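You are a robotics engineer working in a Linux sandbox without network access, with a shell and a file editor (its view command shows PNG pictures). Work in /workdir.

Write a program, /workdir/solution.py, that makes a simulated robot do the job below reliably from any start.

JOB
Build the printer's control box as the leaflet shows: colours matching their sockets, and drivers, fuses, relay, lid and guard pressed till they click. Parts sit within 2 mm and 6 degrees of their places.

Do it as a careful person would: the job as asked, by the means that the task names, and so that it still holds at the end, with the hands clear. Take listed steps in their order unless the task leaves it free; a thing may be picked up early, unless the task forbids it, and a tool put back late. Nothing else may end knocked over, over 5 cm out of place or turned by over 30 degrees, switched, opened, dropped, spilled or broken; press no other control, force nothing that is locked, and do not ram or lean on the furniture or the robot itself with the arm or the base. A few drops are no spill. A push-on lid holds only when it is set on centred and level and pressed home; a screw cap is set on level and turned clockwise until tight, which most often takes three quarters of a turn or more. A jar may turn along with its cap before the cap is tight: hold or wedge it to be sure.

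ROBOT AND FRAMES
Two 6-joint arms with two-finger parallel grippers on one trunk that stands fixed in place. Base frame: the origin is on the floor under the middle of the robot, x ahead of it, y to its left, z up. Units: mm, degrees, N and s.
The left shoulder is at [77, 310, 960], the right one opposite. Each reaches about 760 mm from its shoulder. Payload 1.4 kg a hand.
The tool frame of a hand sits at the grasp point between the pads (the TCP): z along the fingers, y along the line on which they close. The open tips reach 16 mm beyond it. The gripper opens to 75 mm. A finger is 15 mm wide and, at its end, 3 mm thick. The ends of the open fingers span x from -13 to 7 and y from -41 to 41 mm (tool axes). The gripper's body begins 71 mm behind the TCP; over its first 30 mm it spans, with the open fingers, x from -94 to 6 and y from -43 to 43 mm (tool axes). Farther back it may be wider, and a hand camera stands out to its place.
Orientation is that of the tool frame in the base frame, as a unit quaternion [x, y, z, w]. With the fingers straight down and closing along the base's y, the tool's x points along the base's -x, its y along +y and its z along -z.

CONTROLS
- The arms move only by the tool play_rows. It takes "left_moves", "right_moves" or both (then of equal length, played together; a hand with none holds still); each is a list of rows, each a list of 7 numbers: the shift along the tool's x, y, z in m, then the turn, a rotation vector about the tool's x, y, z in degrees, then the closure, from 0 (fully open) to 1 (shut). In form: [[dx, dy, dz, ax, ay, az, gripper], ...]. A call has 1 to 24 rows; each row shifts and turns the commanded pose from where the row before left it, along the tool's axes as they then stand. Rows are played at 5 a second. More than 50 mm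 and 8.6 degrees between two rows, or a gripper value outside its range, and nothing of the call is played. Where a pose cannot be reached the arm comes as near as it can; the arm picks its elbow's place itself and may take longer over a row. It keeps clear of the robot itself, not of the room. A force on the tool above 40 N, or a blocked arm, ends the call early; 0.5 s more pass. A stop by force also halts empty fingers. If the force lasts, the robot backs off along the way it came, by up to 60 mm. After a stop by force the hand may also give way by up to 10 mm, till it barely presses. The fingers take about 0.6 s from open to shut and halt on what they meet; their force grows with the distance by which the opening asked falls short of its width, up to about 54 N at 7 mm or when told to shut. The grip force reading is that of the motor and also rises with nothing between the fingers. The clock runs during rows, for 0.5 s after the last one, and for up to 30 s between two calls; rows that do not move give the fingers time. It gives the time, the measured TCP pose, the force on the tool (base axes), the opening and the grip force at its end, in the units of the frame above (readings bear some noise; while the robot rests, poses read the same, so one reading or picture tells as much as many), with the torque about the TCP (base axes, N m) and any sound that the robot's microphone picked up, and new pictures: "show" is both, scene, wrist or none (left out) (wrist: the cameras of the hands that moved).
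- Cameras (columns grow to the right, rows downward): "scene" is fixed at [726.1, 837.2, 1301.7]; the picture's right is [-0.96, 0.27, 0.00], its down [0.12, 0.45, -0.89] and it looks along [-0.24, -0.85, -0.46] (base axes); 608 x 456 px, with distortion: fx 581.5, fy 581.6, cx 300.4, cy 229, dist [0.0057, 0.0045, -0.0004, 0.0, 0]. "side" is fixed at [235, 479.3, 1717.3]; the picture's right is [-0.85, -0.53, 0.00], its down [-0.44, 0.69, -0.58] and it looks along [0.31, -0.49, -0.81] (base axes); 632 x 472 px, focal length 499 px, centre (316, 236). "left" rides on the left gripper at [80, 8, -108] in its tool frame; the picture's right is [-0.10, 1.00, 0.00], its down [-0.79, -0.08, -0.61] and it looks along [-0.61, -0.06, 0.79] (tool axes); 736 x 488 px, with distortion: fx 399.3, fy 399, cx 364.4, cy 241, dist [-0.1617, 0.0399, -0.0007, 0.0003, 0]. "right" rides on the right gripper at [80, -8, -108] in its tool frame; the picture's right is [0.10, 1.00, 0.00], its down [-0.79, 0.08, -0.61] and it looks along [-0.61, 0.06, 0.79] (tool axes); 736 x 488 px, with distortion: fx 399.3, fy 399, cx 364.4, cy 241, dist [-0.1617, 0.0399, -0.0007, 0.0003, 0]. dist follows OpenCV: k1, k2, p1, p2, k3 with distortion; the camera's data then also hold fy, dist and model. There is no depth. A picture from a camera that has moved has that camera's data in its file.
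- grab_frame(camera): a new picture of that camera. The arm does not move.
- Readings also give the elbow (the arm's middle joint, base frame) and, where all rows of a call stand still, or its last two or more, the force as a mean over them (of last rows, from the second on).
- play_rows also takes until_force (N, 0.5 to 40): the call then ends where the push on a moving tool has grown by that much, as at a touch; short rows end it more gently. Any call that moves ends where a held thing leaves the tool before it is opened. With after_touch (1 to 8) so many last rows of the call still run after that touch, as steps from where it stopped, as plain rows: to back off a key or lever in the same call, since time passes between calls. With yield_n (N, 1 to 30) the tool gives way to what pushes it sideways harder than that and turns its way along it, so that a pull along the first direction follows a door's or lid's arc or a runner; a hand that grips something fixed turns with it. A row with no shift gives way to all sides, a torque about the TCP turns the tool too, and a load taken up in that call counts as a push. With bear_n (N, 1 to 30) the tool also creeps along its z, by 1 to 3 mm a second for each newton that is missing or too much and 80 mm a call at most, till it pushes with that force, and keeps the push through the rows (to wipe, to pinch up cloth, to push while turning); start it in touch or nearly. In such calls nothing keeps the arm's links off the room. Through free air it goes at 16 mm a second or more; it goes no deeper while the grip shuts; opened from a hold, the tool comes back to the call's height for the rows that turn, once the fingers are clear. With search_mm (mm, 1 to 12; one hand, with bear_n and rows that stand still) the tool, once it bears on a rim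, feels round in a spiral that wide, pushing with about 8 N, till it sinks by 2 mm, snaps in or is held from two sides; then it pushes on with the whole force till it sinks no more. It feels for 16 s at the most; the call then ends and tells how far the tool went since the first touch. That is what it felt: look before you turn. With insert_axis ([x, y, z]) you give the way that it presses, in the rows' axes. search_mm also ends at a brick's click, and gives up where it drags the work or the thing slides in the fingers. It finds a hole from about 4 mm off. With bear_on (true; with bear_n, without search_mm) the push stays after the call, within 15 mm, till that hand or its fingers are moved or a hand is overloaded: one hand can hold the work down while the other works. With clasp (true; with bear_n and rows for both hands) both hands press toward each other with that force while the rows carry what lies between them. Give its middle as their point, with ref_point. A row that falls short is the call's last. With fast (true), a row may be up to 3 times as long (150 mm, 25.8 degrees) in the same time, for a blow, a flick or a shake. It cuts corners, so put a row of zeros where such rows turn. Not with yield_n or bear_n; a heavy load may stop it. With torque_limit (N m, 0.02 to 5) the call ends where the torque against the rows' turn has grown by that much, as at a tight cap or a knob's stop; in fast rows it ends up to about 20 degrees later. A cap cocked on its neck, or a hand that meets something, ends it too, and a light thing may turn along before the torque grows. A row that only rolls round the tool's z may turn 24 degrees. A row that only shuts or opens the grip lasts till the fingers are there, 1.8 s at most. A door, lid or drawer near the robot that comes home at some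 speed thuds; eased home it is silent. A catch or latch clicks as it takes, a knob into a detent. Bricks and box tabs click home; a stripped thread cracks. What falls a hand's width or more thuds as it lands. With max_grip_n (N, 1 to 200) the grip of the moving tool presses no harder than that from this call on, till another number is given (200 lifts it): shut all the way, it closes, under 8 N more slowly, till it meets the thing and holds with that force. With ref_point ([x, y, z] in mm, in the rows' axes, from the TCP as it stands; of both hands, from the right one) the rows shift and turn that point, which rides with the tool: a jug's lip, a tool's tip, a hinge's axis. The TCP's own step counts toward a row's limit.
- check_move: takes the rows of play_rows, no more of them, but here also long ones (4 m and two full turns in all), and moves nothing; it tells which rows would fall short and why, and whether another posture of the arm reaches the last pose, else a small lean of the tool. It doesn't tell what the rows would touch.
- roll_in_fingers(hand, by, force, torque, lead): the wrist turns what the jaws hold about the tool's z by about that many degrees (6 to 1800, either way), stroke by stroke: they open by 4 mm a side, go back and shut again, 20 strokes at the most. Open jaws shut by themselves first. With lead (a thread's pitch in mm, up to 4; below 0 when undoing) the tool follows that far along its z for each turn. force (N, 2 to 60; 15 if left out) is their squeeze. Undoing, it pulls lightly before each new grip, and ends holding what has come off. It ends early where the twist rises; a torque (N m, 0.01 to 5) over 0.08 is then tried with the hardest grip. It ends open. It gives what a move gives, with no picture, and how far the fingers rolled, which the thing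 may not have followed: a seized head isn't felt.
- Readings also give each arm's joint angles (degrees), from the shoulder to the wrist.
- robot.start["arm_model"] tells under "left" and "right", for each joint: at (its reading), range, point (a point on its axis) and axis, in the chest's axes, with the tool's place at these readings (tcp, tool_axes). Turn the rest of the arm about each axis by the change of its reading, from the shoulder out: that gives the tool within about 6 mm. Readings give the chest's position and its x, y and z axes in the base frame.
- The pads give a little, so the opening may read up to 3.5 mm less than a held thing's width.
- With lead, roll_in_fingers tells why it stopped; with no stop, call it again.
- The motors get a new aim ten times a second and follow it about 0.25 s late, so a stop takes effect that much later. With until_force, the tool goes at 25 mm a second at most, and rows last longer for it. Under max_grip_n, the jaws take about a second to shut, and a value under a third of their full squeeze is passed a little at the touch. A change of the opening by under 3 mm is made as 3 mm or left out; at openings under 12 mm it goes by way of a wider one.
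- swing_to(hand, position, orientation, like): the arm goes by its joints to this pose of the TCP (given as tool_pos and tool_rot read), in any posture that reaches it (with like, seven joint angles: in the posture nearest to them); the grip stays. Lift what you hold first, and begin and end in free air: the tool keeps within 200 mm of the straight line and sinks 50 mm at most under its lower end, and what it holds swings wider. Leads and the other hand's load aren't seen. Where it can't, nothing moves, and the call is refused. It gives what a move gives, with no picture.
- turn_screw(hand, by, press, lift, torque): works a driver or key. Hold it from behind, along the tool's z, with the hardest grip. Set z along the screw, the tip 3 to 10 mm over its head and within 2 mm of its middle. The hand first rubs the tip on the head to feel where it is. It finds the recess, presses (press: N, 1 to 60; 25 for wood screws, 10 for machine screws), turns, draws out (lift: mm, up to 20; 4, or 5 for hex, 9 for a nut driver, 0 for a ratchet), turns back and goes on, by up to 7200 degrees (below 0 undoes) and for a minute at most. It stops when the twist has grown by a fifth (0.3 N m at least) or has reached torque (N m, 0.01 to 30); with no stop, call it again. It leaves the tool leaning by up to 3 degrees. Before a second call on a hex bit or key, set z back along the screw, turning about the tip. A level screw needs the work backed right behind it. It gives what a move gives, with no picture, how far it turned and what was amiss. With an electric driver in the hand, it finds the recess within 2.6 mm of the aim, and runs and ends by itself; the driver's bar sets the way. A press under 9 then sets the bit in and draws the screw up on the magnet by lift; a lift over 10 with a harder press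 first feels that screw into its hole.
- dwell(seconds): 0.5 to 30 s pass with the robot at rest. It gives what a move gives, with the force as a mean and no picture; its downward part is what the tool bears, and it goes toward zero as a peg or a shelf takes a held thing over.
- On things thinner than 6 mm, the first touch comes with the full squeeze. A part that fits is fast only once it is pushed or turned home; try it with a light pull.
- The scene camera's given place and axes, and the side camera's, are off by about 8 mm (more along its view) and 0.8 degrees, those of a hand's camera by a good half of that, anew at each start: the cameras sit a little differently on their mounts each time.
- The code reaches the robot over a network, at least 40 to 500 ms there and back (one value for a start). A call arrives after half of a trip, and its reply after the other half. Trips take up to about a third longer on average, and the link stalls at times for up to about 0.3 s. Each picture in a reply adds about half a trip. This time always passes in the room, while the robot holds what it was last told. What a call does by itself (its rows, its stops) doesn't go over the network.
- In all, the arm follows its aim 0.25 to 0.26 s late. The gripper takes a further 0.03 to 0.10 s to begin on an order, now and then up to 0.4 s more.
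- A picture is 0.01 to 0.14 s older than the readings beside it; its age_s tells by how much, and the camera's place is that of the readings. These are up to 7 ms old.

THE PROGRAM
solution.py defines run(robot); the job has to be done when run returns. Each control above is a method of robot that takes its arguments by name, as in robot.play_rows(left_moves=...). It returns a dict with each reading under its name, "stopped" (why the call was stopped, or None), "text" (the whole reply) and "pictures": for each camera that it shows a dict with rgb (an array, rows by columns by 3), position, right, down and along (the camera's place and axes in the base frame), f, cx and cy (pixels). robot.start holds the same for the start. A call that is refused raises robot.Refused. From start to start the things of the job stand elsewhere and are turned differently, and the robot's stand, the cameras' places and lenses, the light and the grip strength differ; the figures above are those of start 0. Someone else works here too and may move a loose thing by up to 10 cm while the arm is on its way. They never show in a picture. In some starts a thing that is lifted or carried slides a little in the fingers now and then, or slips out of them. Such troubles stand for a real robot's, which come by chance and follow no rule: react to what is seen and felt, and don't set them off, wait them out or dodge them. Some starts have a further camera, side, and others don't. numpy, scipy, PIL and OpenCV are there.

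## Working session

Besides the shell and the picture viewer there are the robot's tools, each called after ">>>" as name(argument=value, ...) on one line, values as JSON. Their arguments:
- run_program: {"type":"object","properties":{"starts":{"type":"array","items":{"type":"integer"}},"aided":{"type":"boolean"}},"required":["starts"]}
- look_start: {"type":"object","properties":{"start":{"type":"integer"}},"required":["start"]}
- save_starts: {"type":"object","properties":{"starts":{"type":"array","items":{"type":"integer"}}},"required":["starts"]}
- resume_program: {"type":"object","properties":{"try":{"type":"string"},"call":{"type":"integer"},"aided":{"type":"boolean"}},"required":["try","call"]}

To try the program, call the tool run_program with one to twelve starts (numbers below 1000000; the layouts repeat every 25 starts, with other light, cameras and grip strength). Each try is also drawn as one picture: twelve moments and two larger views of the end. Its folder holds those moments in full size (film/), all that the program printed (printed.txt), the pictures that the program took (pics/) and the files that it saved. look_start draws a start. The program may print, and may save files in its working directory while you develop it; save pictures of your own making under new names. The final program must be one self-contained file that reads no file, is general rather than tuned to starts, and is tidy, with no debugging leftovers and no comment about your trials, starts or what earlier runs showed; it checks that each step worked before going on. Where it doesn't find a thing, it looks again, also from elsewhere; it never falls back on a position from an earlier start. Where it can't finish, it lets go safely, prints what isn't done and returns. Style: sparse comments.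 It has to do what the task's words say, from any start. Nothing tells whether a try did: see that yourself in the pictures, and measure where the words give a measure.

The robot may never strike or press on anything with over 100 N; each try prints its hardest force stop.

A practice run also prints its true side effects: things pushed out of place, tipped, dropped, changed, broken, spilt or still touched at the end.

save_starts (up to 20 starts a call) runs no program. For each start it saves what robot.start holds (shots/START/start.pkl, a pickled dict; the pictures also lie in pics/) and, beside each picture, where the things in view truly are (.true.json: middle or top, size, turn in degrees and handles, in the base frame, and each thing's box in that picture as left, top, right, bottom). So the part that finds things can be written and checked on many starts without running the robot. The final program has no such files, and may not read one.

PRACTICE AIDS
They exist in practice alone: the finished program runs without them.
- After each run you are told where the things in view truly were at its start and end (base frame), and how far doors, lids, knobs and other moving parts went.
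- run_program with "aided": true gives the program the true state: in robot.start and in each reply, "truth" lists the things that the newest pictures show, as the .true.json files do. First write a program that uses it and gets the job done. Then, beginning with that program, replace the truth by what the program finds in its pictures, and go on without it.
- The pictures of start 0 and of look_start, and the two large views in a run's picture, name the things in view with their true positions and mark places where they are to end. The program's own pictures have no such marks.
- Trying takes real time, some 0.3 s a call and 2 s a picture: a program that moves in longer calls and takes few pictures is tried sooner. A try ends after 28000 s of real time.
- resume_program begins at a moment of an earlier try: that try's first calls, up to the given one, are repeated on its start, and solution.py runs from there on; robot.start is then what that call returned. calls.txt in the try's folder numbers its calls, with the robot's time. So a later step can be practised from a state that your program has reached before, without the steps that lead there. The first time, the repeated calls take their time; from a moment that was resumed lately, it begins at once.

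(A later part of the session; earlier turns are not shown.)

```bash
cd /workdir; cat src/c_parts.py src/d_world.py
```

```text
# ---------------------------------------------------------------- the parts, z up from their lowest point

GREEN, RED, YELLOW, BLUE = (20, 85, 35), (190, 40, 40), (215, 185, 50), (30, 75, 185)
ORANGE, RUST, GOLD, STEEL = (225, 100, 30), (120, 45, 10), (200, 170, 100), (170, 165, 160)
WHITE, SHADE, BLACK, DARK, SLATE = (185, 180, 170), (70, 68, 62), (25, 25, 25), (5, 5, 5), (100, 100, 150)
PEGS = ((-49.5, -35.5), (49.5, -35.5), (-49.5, 35.5), (49.5, 4))
PINS = tuple(itertools.product((-16, 16), repeat=2))
DRIVER_SOCKETS = ((-36, 21), (-12, 21), (12, 21), (36, 21))
FUSE_SOCKETS = {'red fuse': (-38, -20), 'yellow fuse': (-20, -20)}
RELAY_SOCKET = (32, -20)
SOCKET_TOP = 9.1


def board_model():
    def strip(x, y, length, colour):
        return [prism(rect(x, y, 4.65, length), 1.6, SOCKET_TOP, colour, .5 if colour == BLACK else 1),
                mark(rect(x, y, 1.5, length - 3.1), SOCKET_TOP, DARK)]

    solids = [prism(rect(0, 0, 109.55, 81.6, 2), 0, 1.6, GREEN), prism(rect(2, -9, 20, 12.9), 1.6, 21.3, DARK, .5),
              prism(rect(2, -28, 12, 12), 1.6, 2.9, BLACK), prism(rect(50.8, -20, 6.7, 12), 1.6, 6.4, STEEL)]
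    solids += [prism(disc(-50, y, 2.9), 1.6, 8.6, STEEL, .3) for y in (6, -4)]
    for x, y in PEGS:
        solids += [mark(disc(x, y, 3.95), 1.6, GOLD), mark(disc(x, y, 2.3), 1.6, DARK, 2)]
    for x, y in DRIVER_SOCKETS:
        solids += strip(x - 6.35, y, 22, RED) + strip(x + 6.35, y, 22, BLACK)
    for (x, y), colour in zip(FUSE_SOCKETS.values(), (RED, YELLOW)):
        solids += strip(x, y, 18.5, colour)
    for dx in (-5, 5):
        solids += strip(RELAY_SOCKET[0] + dx, RELAY_SOCKET[1], 16.5, BLUE)
    return Model(solids, 2)


def case_model():
    solids, outer = [prism(rect(0, 0, 123.6, 95.7, .6), 2.7, 6.5, BLUE)], rect(0, 0, 123.8, 95.9, 3)
    for s in (1, -1):
        solids += [prism(s * outer[:6], 6.5, 22, BLUE), prism(rect(s * 60.4, 0, 3, 89.9), 6.5, 22, BLUE)]
    for x, y in PEGS:
        solids += [prism(disc(x, y, 3.9), 6.5, 11.2, BLUE), peg(x, y, 1.85, 11.2, 18.3, BLUE)]
    return Model(solids, 2)


def driver_model():
    solids = [prism(rect(0, 0, 15.2, 20.3), 8.6, 10.4, WHITE), mark(rect(-6.75, 0, 1.7, 19), 10.4, RED),
              prism(rect(0, 0, 11.95, 12.85), 10.4, 12.4, BLUE)]
    for x, colour in ((-6.35, RED), (6.35, BLACK)):
        solids += [prism(rect(x, 0, 2.5, 20.3), 6.15, 8.6, colour), prism(rect(x, 0, .1, 18.4), 0, 6.15, GREY, 0)]
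    return Model(solids + [prism(rect(x, 0, 1.15, 12.85), 12.4, 22.1, BLUE) for x in (-5.4, -1.8, 1.8, 5.4)], 1.2)


def fuse_model(colour):
    return Model([prism(rect(0, 0, 6.3, 18.75), 16.9, 19.5, colour), prism(rect(0, 0, 4.25, 18.75), 6.65, 16.9, colour),
                  prism(rect(0, 0, .6, 14), 0, 6.65, BLACK, 0)], 1.2)


def relay_model():
    blades = [prism(rect(x, y, .8, 4), 0, 6.5, GREY) for x in (-5.1, 5.1) for y in (-4.1, 4.1)]
    return Model([prism(rect(0, 0, 15.15, 19), 6.5, 22.5, BLUE)] + blades, 1.2)


def lid_model():
    return Model([prism(rect(0, 0, 124, 96, 2.5), 5, 29, ORANGE), prism(rect(0, 0, 52, 52, 3.5), 29, 38.9, ORANGE),
                  prism(rect(0, 0, 117, 89), 0, 5, ORANGE, 0), mark(disc(0, 0, 18, 24), 38.9, RUST)]
                 + [peg(x, y, 1.4, 38.9, 55.5, STEEL) for x, y in PINS], 2)


def fan_model():
    return Model([prism(rect(0, 0, 40, 40, 2.6), .3, 10, BLACK), mark(disc(0, 0, 18.7, 24), 10, DARK, 1, .5),
                  mark(disc(0, 0, 7.6, 24), 10, (130, 130, 130), 2)]
                 + [mark(disc(x, y, 1.8, 10), 10, DARK) for x, y in PINS], 1.6)


def guard_model():
    rings = ((18, SHADE), (12.5, WHITE), (10.5, SHADE), (5, WHITE))
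    return Model([prism(rect(0, 0, 40, 40, 2.6), .3, 8.7, WHITE), mark(rect(0, 0, 38, 2), 8.7, WHITE, 5),
                  mark(rect(0, 0, 2, 38), 8.7, WHITE, 6)]
                 + [mark(disc(0, 0, r, 24), 8.7, colour, k + 1) for k, (r, colour) in enumerate(rings)]
                 + [mark(disc(x, y, 1.75, 10), 8.7, SHADE) for x, y in PINS], 1.6)


def tray_model():
    rims = [rect(0, s * 97.5, 330, 5) for s in (1, -1)] + [rect(s * 162.5, 0, 5, 190) for s in (1, -1)]
    model = Model([prism(rect(0, 0, 329, 199), 0, 4, SLATE, 0)] + [prism(rim, 0, 9, SLATE) for rim in rims], 4, True)
    model.weight *= (np.abs(model.P[:, :2]) > [164.9, 99.9]).any(1) & (np.abs(model.P[:, :2]) < [155, 90]).any(1)
    return model


def finger_solids(side, opening, pad):
    """One finger in the tool's frame, grown by pad."""
    def section(z, front, back, thick):
        return [(front + pad, -pad, z), (front + pad, thick + pad, z), (back - pad, -pad, z), (back - pad, 2.8 + pad, z)]

    tip, kink = section(16 + pad, 5, -4.9, 2.8), section(-10.2, 4.5, -32.7, 7.9)
    root = section(-45, 4.5, -88, 22.4) + section(-32, 4.5, -60, 17) + (section(-64, 4.5, -88, 24) if pad else [])
    return [((np.array(P) + [0, opening / 2, 0]) * [1, side, 1], BLACK, 0 if pad else 1) for P in (tip + kink, kink + root)]


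def finger_outline(opening):
    model = Model(finger_solids(1, opening, 0) + finger_solids(-1, opening, 0), outline_only=True)
    model.weight *= (model.P[:, 2] > -4) | (model.P[:, 2] > -40) & (model.P[:, 0] > 3)
    return model


def hand_model(opening):
    return Model(finger_solids(1, opening, .7) + finger_solids(-1, opening, .7)
                 + [prism(rect(-43, 0, 102, opening + 70), -130, -57, BLACK, 0)])


def hand_points():
    """Points on the lower side of a hand, and the way that each goes as it opens."""
    edge = np.array([(4.5, 24, -45), (4.5, 8, -10), (5, 2.8, 16), (-5, 2.8, 16), (-32.7, 2.8, -10.2), (-60, 6, -27),
                     (-88, 24, -33)])
    edge = np.vstack([np.linspace(a, b, n) for a, b, n in zip(edge, edge[1:], (6, 8, 4, 12, 7, 5))])
    finger = np.vstack([edge, edge * [1, 0, 1]])
    body = np.mgrid[-94:8:7j, -55:55:7j, -57:-57:1j].reshape(3, -1).T
    camera = np.mgrid[55:97:4j, -32:32:5j, -95:-95:1j].reshape(3, -1).T
    sides = np.repeat([.5, -.5, 0], [len(finger), len(finger), len(body) + len(camera)])
    return np.vstack([finger, finger * [1, -1, 1], body, camera]), np.outer(sides, [0, 1, 0])
# ---------------------------------------------------------------- where everything is

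TABLE, TRAY = 750., 754.
PINCH = np.array([-1., 0, 12])  # the spot between the pads that holds a part


class Thing:
    """T is the pose in the parent's frame: the room (None), an arm's camera or another thing.

    It looks the same after 1 / turns of a turn. Grips are (point, yaw of the hand, width, extra cost).
    """

    def __init__(self, name, model, colour=None, turns=1, grips=(), least=.48):
        self.name, self.model, self.colour, self.turns, self.grips, self.least = name, model, colour, turns, grips, least
        self.T = self.parent = self.slot = self.base = self.seat = self.depth = self.clicks = self.plan = None
        self.lean, self.span = np.eye(4), 4

    def goes_on(self, base, seat, depth, clicks=True):
        """Its place on another thing, and how far above that it first touches."""
        self.base, self.seat, self.depth, self.clicks = base, seat, depth, clicks
        return self


class World:
    """A Kalman filter over the things' poses and each arm's errors.

    An arm's errors are four terms a joint (offset, gain, curve and a local wander), the play of the
    first joint and the camera's seat on its mount.
    """
    WANDER = np.array([.15, .1, .1, .12, .12, .12])
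    ERRORS = np.r_[np.full(6, 2.5), np.full(6, 1.5), np.full(6, .6), WANDER, .1, 4, 4, 8, np.full(3, .006)]

    def __init__(self, arms, things):
        self.arms, self.things, size = arms, things, 0
        for item in (*arms, *things):
            count = len(self.ERRORS) if item in arms else 6
            item.slot, size = np.arange(size, size + count), size + count
        self.x, self.P = np.zeros(size), np.zeros((size, size))
        for arm in arms:
            arm.world, arm.seen_at = self, arm.q
            self.P[arm.slot, arm.slot] = self.ERRORS ** 2
            self.x[arm.slot[24]] = .2

    @staticmethod
    def terms(arm, q):
        u = np.radians(q - [15, 55, 70, 50, 90, 0])
        one = np.ones_like(u)
        return np.concatenate([t[..., None] * np.eye(6) for t in (one, u, u * u, one)]
                              + [(one * np.eye(6)[0] * -arm.lash)[..., None]], -1)

    def error(self, arm, q):
        """True joint angles less their readings."""
        return self.terms(arm, q) @ self.x[arm.slot[:25]]

    def locate(self, item, camera=True):
        """Pose in the room, and its twist about the room's origin for a change of the state."""
        G = np.zeros((6, len(self.x)))
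        if item is None:
            return np.eye(4), G
        if item in self.arms:
            q = item.q + self.error(item, item.q)
            T = item.kin.tool(q)
            G[:, item.slot[:25]] = adjoint(T) @ item.kin.jacobian(q) @ self.terms(item, item.q)
            if camera:
                T = T @ item.mount @ twist(self.x[item.slot[25:]])
                G[:, item.slot[25:]] = adjoint(T)
            return T, G
        base, G = self.locate(item.parent)
        G[:, item.slot] += adjoint(base @ pose(item.T[:3, 3]))
        return base @ item.T, G

    def where(self, item):
        """The pose of a thing or of an arm's tool."""
        return self.locate(item, False)[0]

    def relative(self, arm, item):
        """Pose in the arm's camera, its twist for a change of the state, and that twist's covariance."""
        (C, Gc), (T, G) = self.locate(arm), self.locate(item, False)
        J = adjoint(inv(T)) @ (G - Gc)
        return inv(C) @ T, J, J @ self.P @ J.T + spread(.01, .005)

    def bottom(self, thing):
        """The lowest thing of its stack."""
        while thing.parent in self.things:
            thing = thing.parent
        return thing

    def known(self, thing):
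        return self.bottom(thing).T is not None

    def stack(self, thing):
        return [t for t in self.things if self.bottom(t) is self.bottom(thing)]

    def put(self, thing, T, mm=(15, 15, .3), degrees=(.3, .3, 10), parent=None):
        thing.T, thing.parent = T, parent
        self.P[thing.slot], self.P[:, thing.slot] = 0, 0
        self.loosen(thing, mm, degrees, np.eye(3))

    def loosen(self, thing, mm, degrees, axes=None, about=None):
        """Let a thing have moved along and round these axes of its parent (the room's if left out)."""
        if axes is None:
            axes = self.locate(thing.parent)[0][:3, :3].T
        A = adjoint(pose(np.zeros(3) if about is None else about - thing.T[:3, 3], axes))
        self.P[np.ix_(thing.slot, thing.slot)] += A @ spread(np.array(mm), np.array(degrees)) @ A.T

    def attach(self, thing, parent):
        (T, G), (base, Gb) = self.locate(thing), self.locate(parent)
        thing.T, thing.parent = inv(base) @ T, parent
        A = np.eye(len(self.x))
        A[thing.slot] = adjoint(inv(base @ pose(thing.T[:3, 3]))) @ (G - Gb)
        self.P = A @ self.P @ A.T

    def age(self, arm):
        """The wander is forgotten as the joints move on."""
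        keep = np.exp(-np.abs(arm.q - arm.seen_at) / [1.5, 8, 8, 8, 8, 8] - .02)
        i, arm.seen_at = arm.slot[18:24], arm.q
        self.x[i] *= keep
        self.P[i] *= keep[:, None]
        self.P[:, i] *= keep
        self.P[i, i] += self.WANDER ** 2 * (1 - keep ** 2)
        self.P[arm.slot[:6], arm.slot[:6]] += .05 ** 2 * (1 - keep)

    def strain(self, arm, force):
        """Under a load the joints give by more than they read."""
        i = arm.slot[18:24]
        self.P[i, i] += (force * np.array([.01, .02, .02, .03, .03, .02])) ** 2

    def learn(self, arm, item, fit):
        T, J, S = self.relative(arm, item)
        sight = np.r_[T[:3, 3] @ T[:3, :3], 0, 0, 0]
        size = 60 if item is arm else item.model.half.max()
        floor = spread(.03, 8 / size) + np.outer(sight, sight) * (.12 / size) ** 2 + S * .04 ** 2
        if item is not arm and item.colour == SLATE:
            floor += spread(np.array([1, 1, 4]), np.array([1, 1, .3]))
        damp = np.linalg.inv(np.eye(6) + fit.H @ floor)
        H, prior = damp @ fit.H, np.linalg.inv(S)
        after = np.linalg.inv(H + prior)
        gain = self.P @ J.T @ prior
        step = gain @ after @ damp @ (fit.H + prior) @ untwist(inv(T) @ fit.T)
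        self.P -= gain @ (S - after) @ gain.T
        self.P = (self.P + self.P.T) / 2
        for a in self.arms:
            self.x[a.slot] += step[a.slot]
        for thing in self.things:
            if thing.T is not None:
                d = step[thing.slot]
                thing.T = pose(thing.T[:3, 3] + d[:3], rot(d[3:]) @ thing.T[:3, :3])

    def screens(self, arm, but=()):
        """What may hide a thing, in the camera's frame."""
        back = inv(self.locate(arm)[0])
        return ([(a.shape(), back @ self.where(a)) for a in self.arms]
                + [(t.model, back @ self.where(t)) for t in self.things
                   if t not in but and self.known(t) and t.colour != SLATE])

    def match(self, view, model, T, S, others, slack=5):
        """The best fit of a model about T, searched as widely as the covariance S asks."""
        prior = np.linalg.inv(S)
        e = model.edges(view, T, others)
        if len(e['i']) < 15:
            return None
        P = e['P'][::max(1, len(e['P']) // 60)]
        flow = (view.pixel(xf(T @ np.array([twist(v) for v in 1e-4 * np.eye(6)]), P)) - view.pixel(xf(T, P))) * 1e4
        mean = flow.mean(1)
        shift = np.sqrt(np.linalg.eigvalsh(mean.T @ S @ mean)[-1])
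        flow = (flow - mean[:, None]).reshape(6, -1)
        root = np.linalg.cholesky(S)
        power, modes = np.linalg.eigh(root.T @ (flow @ flow.T / len(P)) @ root)
        warp, modes = np.sqrt(np.maximum(power, 1e-9)), root @ modes
        fit = Fit(view, model, T, T, prior, others)
        if max(shift, warp[-1]) < 1.5 and fit.score > .5:
            return fit
        span = int(min(3 * shift, 90)) + slack
        for blur in range(1 + span // 25, 6):
            counts = (1.2 * warp / blur + .3).astype(int)
            if np.prod(2 * counts + 1) <= 36 or blur == 5:
                break
        grid = np.array(list(itertools.product(*(np.arange(-n, n + 1) * 2 * blur / w for n, w in zip(counts, warp)))))
        grid = grid[np.argsort((grid ** 2).sum(1))[:36]]
        tries = sorted((sweep(view, model, T @ twist(modes @ g), span, others, blur) for g in grid), key=lambda t: -t[0])
        reaches = (4 * blur, 2.5 * blur, 4, 2.5, 1.5)[2 * (blur == 1):]
        fits = [fit] + [Fit(view, model, guess, T, prior, others, reaches) for _, guess in tries[:3]]
        return max(fits, key=lambda f: f.score * min(1, f.seen / max(g.seen for g in fits) / .8)
                   - .002 * f.surprise if f.seen else -9)

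    def unsettle(self, thing, much):
        """Allow for a slide in the fingers or a push; with much over 1, for a tilt as well."""
        thing = self.bottom(thing)
        if thing.parent in self.arms:
            tool = inv(self.locate(thing.parent)[0]) @ self.where(thing.parent)
            self.loosen(thing, np.array([2, .3, 2]) * much, np.array([.8, 3, .8]) * much, tool[:3, :3], xf(tool, PINCH))
        else:
            level = much if much > 1 else 0
            self.loosen(thing, (2 * much, 2 * much, level), (level, level, 2 * much))

    def track(self, arm, view, thing, widen=True):
        """Fit a thing where it is expected. True if it is there, False if not, None if it is out of sight."""
        stack, model = self.stack(thing), copy.copy(thing.model)
        model.mates = [(t.model, inv(self.where(thing)) @ self.where(t)) for t in stack if t is not thing]
        others, before, found = self.screens(arm, stack), self.P, []
        least = thing.least - .07 * (thing.parent in self.arms) + .07 * (not widen)
        view = view.even if thing.colour == SLATE else view
        for much in (0, 1, 3) if widen else (0,):
            self.P = before.copy()
            self.unsettle(thing, much)
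            T, _, S = self.relative(arm, thing)
            fit = self.match(view, model, T, S, others)
            if fit is None or fit.seen < min(1.6 * model.half.max(), 60):
                break
            found.append((fit.score - .025 * much - .005 * max(0, fit.surprise - 20), fit, self.P))
            if max(f[0] for f in found) > thing.least + .07:
                break
        self.P = before
        if not found:
            return None
        merit, fit, P = max(found, key=lambda f: f[0])
        if merit < least:
            return False
        self.P = P
        self.learn(arm, thing, fit)
        return True

    def calibrate(self, arm, view):
        """Find the camera's seat from the outline of the fingers."""
        T, _, S = self.relative(arm, arm)
        fit = self.match(view, finger_outline(arm.width), T, S, ())
        if fit is None or fit.score < .5:
            return False
        self.learn(arm, arm, fit)
        return True


class Terrain:
    """A height map of the known things; beyond the trays low clutter is assumed."""
    CORNER, SHAPE = np.array([0, -900]), (1800, 900)

    def __init__(self, world, trays, without=()):
        self.height = np.full(self.SHAPE, TABLE + 30, np.float32)
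        things = [(t, world.where(t)) for t in world.things if world.known(t)]
        clear = np.vstack([xf(T, t.model.corners * 1.1) for t, T in things if t in trays] + [np.empty((0, 3))])
        if len(clear):
            self.paint(np.vstack([clear, clear * [0, 1, 1]]), TABLE)
        for t, T in things:
            if t.parent is None and t not in trays:
                self.paint(disc(*xf(T, t.model.centre)[:2], np.linalg.norm(t.model.half[:2]) + 45), TABLE)
        solids = [xf(T, s[0]) for t, T in things if t not in without and world.bottom(t).parent is None
                  for s in t.model.solids]
        for P in sorted(solids, key=lambda P: P[:, 2].max()):
            self.paint(P, P[:, 2].max())
        self.height = cv2.dilate(self.height, np.ones((3, 3), np.uint8))

    def paint(self, P, z):
        cv2.fillConvexPoly(self.height, cv2.convexHull(np.int32(np.rint(P[:, :2] - self.CORNER))), float(z))

    def under(self, P):
        i = np.clip(np.rint(np.nan_to_num(P[..., :2]) - self.CORNER), 0, np.array(self.SHAPE[::-1]) - 1).astype(int)
        return self.height[i[..., 1], i[..., 0]]

    def room(self, T, points):
        """The least height of these points over the map, for each pose."""
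        P = xf(T, points)
        return (P[..., 2] - self.under(P)).min(-1)
```

```bash
cd /workdir; cat src/e_arm.py src/f_find.py
```

```text
# ---------------------------------------------------------------- moving a soft arm

class Trouble(Exception):
    pass


class Arm:
    """q holds the joint angles as read and cmd as commanded; goals are true poses of the tool."""
    STIFFNESS = np.radians([80, 80, 80, 14, 10, 10])

    def __init__(self, robot, name):
        self.robot, self.name, self.kin = robot, name, Kinematics(robot.start, name)
        self.world = self.slot = self.seen_at = self.last = None
        self.lash, self.closure, self.q, self.clicked = 0., 0., self.kin.q0, False
        self.drag = np.zeros((2, 6))
        self.shapes = {}
        self.read(robot.start, False)
        self.view = View(robot.start['pictures'][name])
        self.mount = inv(self.kin.tool(self.q)) @ self.view.given
        self.cmd = self.q

    def shape(self):
        opening = round(self.width * 2) / 2
        if opening not in self.shapes:
            self.shapes[opening] = hand_model(opening)
        return self.shapes[opening]

    def read(self, reply, pictures=True):
        picture = reply.get('pictures', {}).get(self.name) if pictures else None
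        self.view = View(picture) if picture else None
        key = self.name + '_'
        if self.view:
            T = self.view.given @ inv(self.mount)
        else:
            T = pose(reply[key + 'tool_pos'], Rotation.from_quat(reply[key + 'tool_rot']).as_matrix())
        q = self.kin.joints(T)
        if np.isnan(q).any():
            q = np.delete(reply[key + 'joint angles'], 2)
        self.lash, self.q = np.clip(self.lash + (q[0] - self.q[0]) / .2, -1, 1), q
        self.width = reply[key + 'grip_width']
        self.force = np.array(reply.get(key + 'mean force', reply[key + 'ft_force']), float)
        self.clicked |= any(line.startswith('heard') and ('snap' in line or 'click' in line)
                            for line in reply['text'].split('\n'))

    def sync(self, q=None):
        """Make the commanded pose known again by giving it outright."""
        q = self.q if q is None else q
        T = self.kin.tool(q)
        reply = self.robot.swing_to(hand=self.name, position=T[:3, 3].tolist(), like=np.insert(q, 2, 0).tolist(),
                                    orientation=Rotation.from_matrix(T[:3, :3]).as_quat().tolist())
        self.cmd = q
        self.read(reply)

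    def play(self, commands, still=0, show=False, closure=None, **options):
        """Command these joint angles, one set a row."""
        self.closure = self.closure if closure is None else closure
        path = [self.cmd]
        for q in commands:
            if np.isnan(q).any():
                raise Trouble('a pose is out of reach')
            step = inv(self.kin.tool(path[-1])) @ self.kin.tool(q)
            count = int(max(np.linalg.norm(step[:3, 3]) / 45, angle(step) / 7.8)) + 1
            path += list(np.linspace(path[-1], q, count + 1)[1:])
        path = np.array(path + [path[-1]] * still)
        T = self.kin.tool(path)
        steps = untwist(inv(T[:-1]) @ T[1:]) * np.repeat([.001, 180 / np.pi], 3)
        rows = np.c_[np.where(np.abs(steps) < 1e-9, 0, steps), np.full(len(steps), self.closure)].tolist()
        for i in range(0, len(rows), 24):
            last = dict(show='wrist') if show and i + 24 >= len(rows) else {}
            reply = self.robot.play_rows(**{self.name + '_moves': rows[i:i + 24]}, **options, **last)
            self.read(reply)
            if reply['stopped'] or 'out of reach' in reply['text']:
                self.sync()
                raise Trouble('the %s arm was stopped: %s' % (self.name, reply['stopped'] or 'out of reach'))
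        self.cmd = path[-1]

    def look(self, *things, also=()):
        """Track these things in a fresh picture; those in also only serve as landmarks."""
        if self.view is None:
            self.play([], 1, show=True)
        self.last, self.view = self.view, None
        self.world.age(self)
        for thing in also:
            self.world.track(self, self.last, thing, False)
        return [self.world.track(self, self.last, thing) for thing in things]

    def tool(self):
        return self.world.where(self)

    def solve(self, T):
        """The joint readings at which the tool is truly at T."""
        true = q = self.kin.joints(T)
        for _ in range(2):
            q = true - self.world.error(self, q)
        return q

    def friction(self, q, way):
        """How far the command has to lead each joint to keep it moving that way."""
        w = xf(self.kin.tool(q), self.kin.wrist) - self.kin.base
        band = np.array([.27, .5 + .0026 * np.hypot(w[0], w[1]), .95, .9, .9, .9])
        return way * (band + np.where(way > 0, *self.drag))

    def follow(self, qs, show=False, still=3, closure=None, **options):
        """Lead the joints along these readings against their friction, then let them rest."""
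        qs = np.array([self.q, *qs])
        ahead = np.arange(len(qs) - 1)
        commands = []
        for i in ahead:
            rest = qs[min(i + 5, len(qs) - 1)] - qs[max(min(i, len(qs) - 6), 0)]
            commands.append(qs[i + 1] + self.friction(qs[i + 1], np.sign(rest) * (np.abs(rest) > .12)))
        self.play(commands + [commands[-1]] * still + [qs[-1]], 1, show, closure, **options)

    def line(self, A, B):
        return self.solve(between(A, B, np.linspace(0, 1, 16)))

    def glide(self, qs, speed=28, **options):
        """Pass through these readings at about speed mm a row, easing in and out."""
        qs = np.vstack([self.q, qs])
        if np.isnan(qs).any():
            raise Trouble('a pose is out of reach')
        T = self.kin.tool(qs)
        steps = untwist(inv(T[:-1]) @ T[1:]).reshape(-1, 2, 3)
        ends = np.cumsum([0, *(np.linalg.norm(steps, axis=2) * [1, 260]).max(1) + 1e-6])
        left, marks = 0., []
        while left < ends[-1] - .2 or not marks:
            marks.insert(0, ends[-1] - left)
            left += min(speed, 1 + .9 * left, 6 + .5 * (ends[-1] - left))
        self.follow(np.array([np.interp(marks, ends, q) for q in qs.T]).T, **options)

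    def move(self, goal, **options):
        self.glide(self.line(self.tool(), goal), **options)

    def rise(self, height, **options):
        self.move(raised(self.tool(), height), speed=8, **options)

    def nudge(self, dq, show=False):
        """Pulse the joints on by dq and learn their friction from how far they got."""
        q, way = self.q, np.sign(dq)
        rows = 2 if np.abs(dq).max() < .6 else 4
        self.play([q + dq + self.friction(q, way)] * rows + [q + dq], 1, show)
        short = np.clip((dq - (self.q - q)) * way, -.4, .4)
        stuck = np.abs(self.q - q) < .03
        for side, moved in enumerate((way > 0, way < 0)):
            self.drag[side] += moved * np.where(stuck, np.maximum(.6 * short, .1), .5 * short)
        self.drag = np.clip(self.drag, -.6, .8)

    def creep(self, goal, point, mm, degrees, rise=0., tries=14):
        """Bring a point of the tool within mm (x, y, height) of its place at goal, or rise mm above it.

        With a rise, it aims so that lowering the shoulder alone sets the point on its place. x and y are
        along and across the fingers' plane.
        """
        self.drag *= .6
        for attempt in range(tries + 1):
            T = self.tool()
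            level = np.c_[np.cross(goal[:3, 1], UP), goal[:3, 1], UP].T
            A = np.kron(np.eye(2), level @ T[:3, :3]) @ adjoint(pose(-point))
            J = A @ self.kin.jacobian(self.q + self.world.error(self, self.q))
            miss = np.r_[level @ (xf(goal, point) - xf(T, point)), level @ rotvec(goal[:3, :3] @ T[:3, :3].T)]
            W = np.eye(6)
            if rise:
                W[:2, 2] = -J[:2, 1] / J[2, 1]
            miss = W @ miss + rise * np.eye(6)[2]
            scale = 1 / np.r_[mm, np.radians(degrees)] / (1 + max(0, attempt - 6) * .12)
            J, miss = scale[:, None] * (W @ J), scale * miss
            if np.abs(miss).max() < 1 or attempt == tries:
                return np.abs(miss).max() < 1
            best = np.inf, None
            for chosen in itertools.product((0, 1), repeat=6):
                K = J * chosen
                noise = (K * K).sum(0)
                dq = np.linalg.solve(K.T @ K + np.diag(.03 * noise + .01), K.T @ miss)
                cost = ((miss - K @ dq) ** 2).sum() + noise @ (.06 ** 2 + .03 * dq ** 2)
                if any(chosen) and cost < best[0]:
                    best = cost, dq
            self.nudge(np.clip(best[1], -2.5, 2.5))

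    def grip(self, opening, force=None, show=False):
        options = {} if force is None else dict(max_grip_n=force)
        self.play([], 5 if force else 3, show, 1 - opening / 75, **options)

    def sink(self, mm):
        """Lower the hand by the shoulder alone."""
        dq = np.eye(6)[1] * mm / -(self.tool()[2, :3] @ self.kin.jacobian(self.q)[:3, 1])
        self.play([self.q + self.friction(self.q, np.sign(dq)) + dq * share for share in (.3, .6, 1, 1)], 2)

    def touch_down(self):
        """Lower the hand till it, or what it holds, meets something."""
        down = np.r_[-.004 * self.kin.tool(self.cmd)[2, :3], 0, 0, 0, self.closure].tolist()
        for _ in range(5):
            reply = self.robot.play_rows(**{self.name + '_moves': [down] * 15}, until_force=5)
            self.read(reply)
            if reply['stopped'] or 'touch' in reply['text']:
                break
        self.sync()

    def press(self, force, point):
        """Lead the joints so that a point of the tool pushes straight down with this force."""
        J = self.tool()[:3, :3] @ (adjoint(pose(-point)) @ self.kin.jacobian(self.q))[:3]
        way = np.sign(np.linalg.lstsq(self.kin.jacobian(self.q), np.r_[-self.tool()[2, :3], 0, 0, 0], rcond=None)[0])
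        lead = -J[2] * force * (180 / np.pi / 1000) / self.STIFFNESS
        goal = self.q + lead + .7 * self.friction(self.q, way * [0, 1, 1, 1, 0, 0])
        self.play([(self.cmd + goal) / 2, goal], 3)

    def relax(self, **options):
        self.play([(self.cmd + self.q) / 2, self.q], 2, **options)
# ---------------------------------------------------------------- finding things

def resting_turns(model):
    """Rotations at which a thing lies still: on its feet and, if it is small, on any broad face of its hull."""
    if model.half.max() > 15:
        return [np.eye(3)]
    planes = np.unique(ConvexHull(model.corners).equations.round(3), axis=0)
    heights = planes[:, :3] @ model.centre + planes[:, 3]
    feet = model.centre - planes[:, :3] * heights[:, None]
    steady = (feet @ planes[:, :3].T + planes[:, 3] < .02).all(1)
    return [Rotation.align_vectors(-UP, n)[0].as_matrix() for n in planes[steady, :3]]


def apart(thing, A, B):
    """The angle between two poses of a thing, given its symmetry."""
    return min(angle(inv(A) @ B @ flat(0, 0, 0, k * 360 / thing.turns)) for k in range(thing.turns))


def agreement(view, model, T, others):
    """From 0 to 1, how well the model's strong colours cover those in the picture."""
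    seen, colour, who = model.surface(view, T, others, 40)
    shares = []
    for hue in {BLUE, RED, YELLOW, GREEN, ORANGE} & {solid[1] for solid in model.solids}:
        a, b = likeness(seen, hue)[who > -2], (colour == hue).all(1)[who > -2]
        shares.append((np.minimum(a, b).sum() + 3) / (np.maximum(a, b).sum() + 3))
    return np.mean(shares) if shares else 1.


class Finder:
    AREA = np.stack(np.mgrid[200:720, -720:680], -1).astype(np.float32)

    def __init__(self, world, trays):
        self.world, self.trays = world, trays

    def floor(self, point):
        """The height of the table or tray under a point."""
        on = any((np.abs(xf(inv(self.world.where(t)), point)[:2]) < t.model.half[:2]).all()
                 for t in self.trays if t.T is not None)
        return TRAY if on else TABLE

    def lay(self, model, point, R):
        """The pose of a model that rests at this turn with its middle over the point."""
        low = ((model.corners - model.centre) @ R[2]).min()
        return pose(np.r_[point[:2], self.floor(point) - low] - R @ model.centre, R)

    def settle(self, thing, T, mm=3, degrees=3):
        """Expect a thing near T, tipped onto its nearest face."""
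        normal = max((R[2] for R in resting_turns(thing.model)), key=lambda n: n @ T[2, :3])
        R = Rotation.align_vectors(UP, T[:3, :3] @ normal)[0].as_matrix() @ T[:3, :3]
        unsure = 3 if any(t.T is None for t in self.trays) else .4
        level = 2 if thing.model.half.max() < 15 else .3
        self.world.put(thing, self.lay(thing.model, xf(T, thing.model.centre), R), (mm, mm, unsure), (level, level, degrees))

    def unhidden(self, arm, view):
        """Which pixels show neither a hand nor a known thing."""
        mask = view.valid.astype(np.uint8)
        for model, T in self.world.screens(arm):
            for corners, _, _ in model.solids:
                P = xf(T, corners)
                if P[:, 2].min() > 10:
                    cv2.fillConvexPoly(mask, cv2.convexHull(np.int32(view.pixel(P))), 0)
        return cv2.erode(mask, np.ones((9, 9), np.uint8))

    def from_above(self, arm, view, z, step=1):
        """The picture laid out on a level plane: its points, their colours and which of them show."""
        points = np.insert(self.AREA[::step, ::step], 2, z, 2)
        P = xf(inv(self.world.locate(arm)[0]), points)
        uv = np.float32(view.pixel(P))
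        shown = cv2.remap(self.unhidden(arm, view), uv[..., 0], uv[..., 1], cv2.INTER_NEAREST) > 0
        return points, view.colours(uv), shown & (P[..., 2] > 20)

    def find_tray(self, arm, view, tray):
        """Look for a rectangle of the tray's size that is less yellow than the table."""
        points, colours, shown = self.from_above(arm, view.even, TABLE + 6, 2)
        tint = cv2.GaussianBlur(colours[..., 2], (0, 0), 1.5)
        slope = np.stack(np.gradient(tint))
        size = np.linalg.norm(slope, axis=0)
        slope *= shown * size / (size ** 2 + 4) * (size < 25)
        for other in self.trays:
            if other.T is not None:
                slope *= (np.abs(xf(inv(self.world.where(other)), points)[..., :2]) > other.model.half[:2] + 15).any(-1)
        best = 0, None
        for yaw in np.arange(0, 180, 2.5):
            box = np.zeros((220, 220), np.float32)
            cv2.fillConvexPoly(box, np.int32(rect(0, 0, 165, 100) @ spin(2, yaw)[1::-1, :2].T + 110.5), 1)
            score = sum(cv2.filter2D(s, -1, k, borderType=cv2.BORDER_CONSTANT) for s, k in zip(slope, np.gradient(box)))
            if score.max() / 530 > best[0]:
                best = score.max() / 530, flat(*points.reshape(-1, 3)[score.argmax(), :2], TABLE, yaw)
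        if best[0] > .45:
            self.world.put(tray, best[1], (8, 8, .3), (.2, .2, 2))
            if self.world.track(arm, view, tray, False):
                return True
            tray.T = None
        return False

    def spots(self, arm, view, thing):
        """Points on the table at which the picture may show the thing, the likeliest first."""
        top = max(self.world.stack(thing), key=lambda t: (t.colour == ORANGE, t.colour == GREEN, t is thing))
        points = self.blobs(arm, view, top.colour, top.model.half) if top.colour else self.patterns(arm, view, top.model)
        front = min((self.world.where(t)[0, 3] - 150 for t in self.trays if t.T is not None), default=200)
        return [p for p in points if front < p[0] < 700 and abs(p[1]) < 680]

    def blobs(self, arm, view, colour, half):
        mask = (likeness(view.soft, colour) > .5) * self.unhidden(arm, view)
        mask = cv2.morphologyEx(mask, cv2.MORPH_CLOSE, np.ones((5, 5), np.uint8))
        stats, centres = (a[1:] for a in cv2.connectedComponentsWithStats(mask)[2:])
        C, rays = self.world.locate(arm)[0], view.ray(centres)
        ranges = (C[2, 3] - TRAY - half[2]) / np.maximum(-rays @ C[2, :3], .05)
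        points = xf(C, rays * ranges[:, None])
        share = stats[:, 4] * (ranges / view.f) ** 2 * rays[:, 2] ** 3 / (4 * np.sort(half)[1:].prod())
        ok = (share > .12) & (share < 1.7)
        return points[ok][np.argsort(np.abs(np.log(share[ok] / .7)))]

    def patterns(self, arm, view, model):
        points, colours, shown = self.from_above(arm, view, TRAY - 1 + 2 * model.half[2])
        light, score = np.sqrt(np.maximum(colours.mean(2), 0)), -1
        rays = unit(np.insert(np.stack(np.mgrid[-24:25, -24:25], -1).reshape(-1, 2), 2, -2000, 1))
        for yaw in range(0, 90, 15):
            pattern = model.hits(flat(0, 0, -2000 - 2 * model.half[2], yaw), rays, ())[3].mean(1).reshape(49, 49)
            pattern = cv2.GaussianBlur(np.sqrt(pattern, dtype=np.float32), (0, 0), 1)
            score = np.maximum(score, cv2.matchTemplate(light, pattern, cv2.TM_CCOEFF_NORMED))
        score = np.pad(score, 24) * shown
        peaks = (score == cv2.dilate(score, np.ones((41, 41), np.uint8))) & (score > .58)
        return points[peaks][np.argsort(-score[peaks])][:3] - UP * model.half[2]

    def identify(self, arm, view, thing, point):
        """Put a thing, with all that sits on it, at the resting pose that best explains the picture about a point.

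        Returns by how much that pose leads other turns of it, or None if none fits.
        """
        world, stack = self.world, self.world.stack(thing)
        C, others, thing.T = world.locate(arm)[0], world.screens(arm, stack), np.eye(4)
        model = thing.model if len(stack) == 1 else Model(
            [(xf(world.where(t), P), colour, weight) for t in stack for P, colour, weight in t.model.solids], 2)
        radius = view.f * np.linalg.norm(model.half) / np.linalg.norm(point - C[:3, 3])
        blur, step = 1 + int(radius / 50), 15 if radius < 40 else 10 if model.half[0] < 30 else 5
        turns = []
        for R, yaw in itertools.product(resting_turns(thing.model), np.arange(0, 360, step)):
            if all(apart(thing, pose(R=spin(2, yaw) @ R), pose(R=S)) > 2 for S in turns if thing.turns > 1):
                turns.append(spin(2, yaw) @ R)
        tries = [sweep(view, model, inv(C) @ self.lay(model, point, R), int(radius / 2) + 8, others, blur) for R in turns]
        fits = []
        for k in sorted(range(len(tries)), key=lambda k: -tries[k][0])[:12]:
            self.settle(thing, pose(xf(C @ tries[k][1], model.centre) - turns[k] @ model.centre, turns[k]), 15, 10)
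            T, _, S = world.relative(arm, thing)
            fit = Fit(view, model, tries[k][1], T, np.linalg.inv(S), others, (5 * blur, 3 * blur, 4, 2.5, 1.5))
            if fit.seen:
                fit.colours, fit.start = agreement(view, model, fit.T, others), thing.T
                fit.merit = (fit.score - .3) * fit.seen + 60 * fit.colours - .5 * fit.surprise
                fits.append(fit)
        thing.T = None
        best = self.best = max(fits, key=lambda f: f.merit, default=None)
        if best is None or best.score < thing.least + .05 or best.colours < .5 or best.seen < 2.5 * model.half.max():
            return None
        self.settle(thing, best.start, 15, 10)
        world.learn(arm, thing, best)
        return best.merit - max((f.merit for f in fits if apart(thing, f.T, best.T) > 30), default=0)
```

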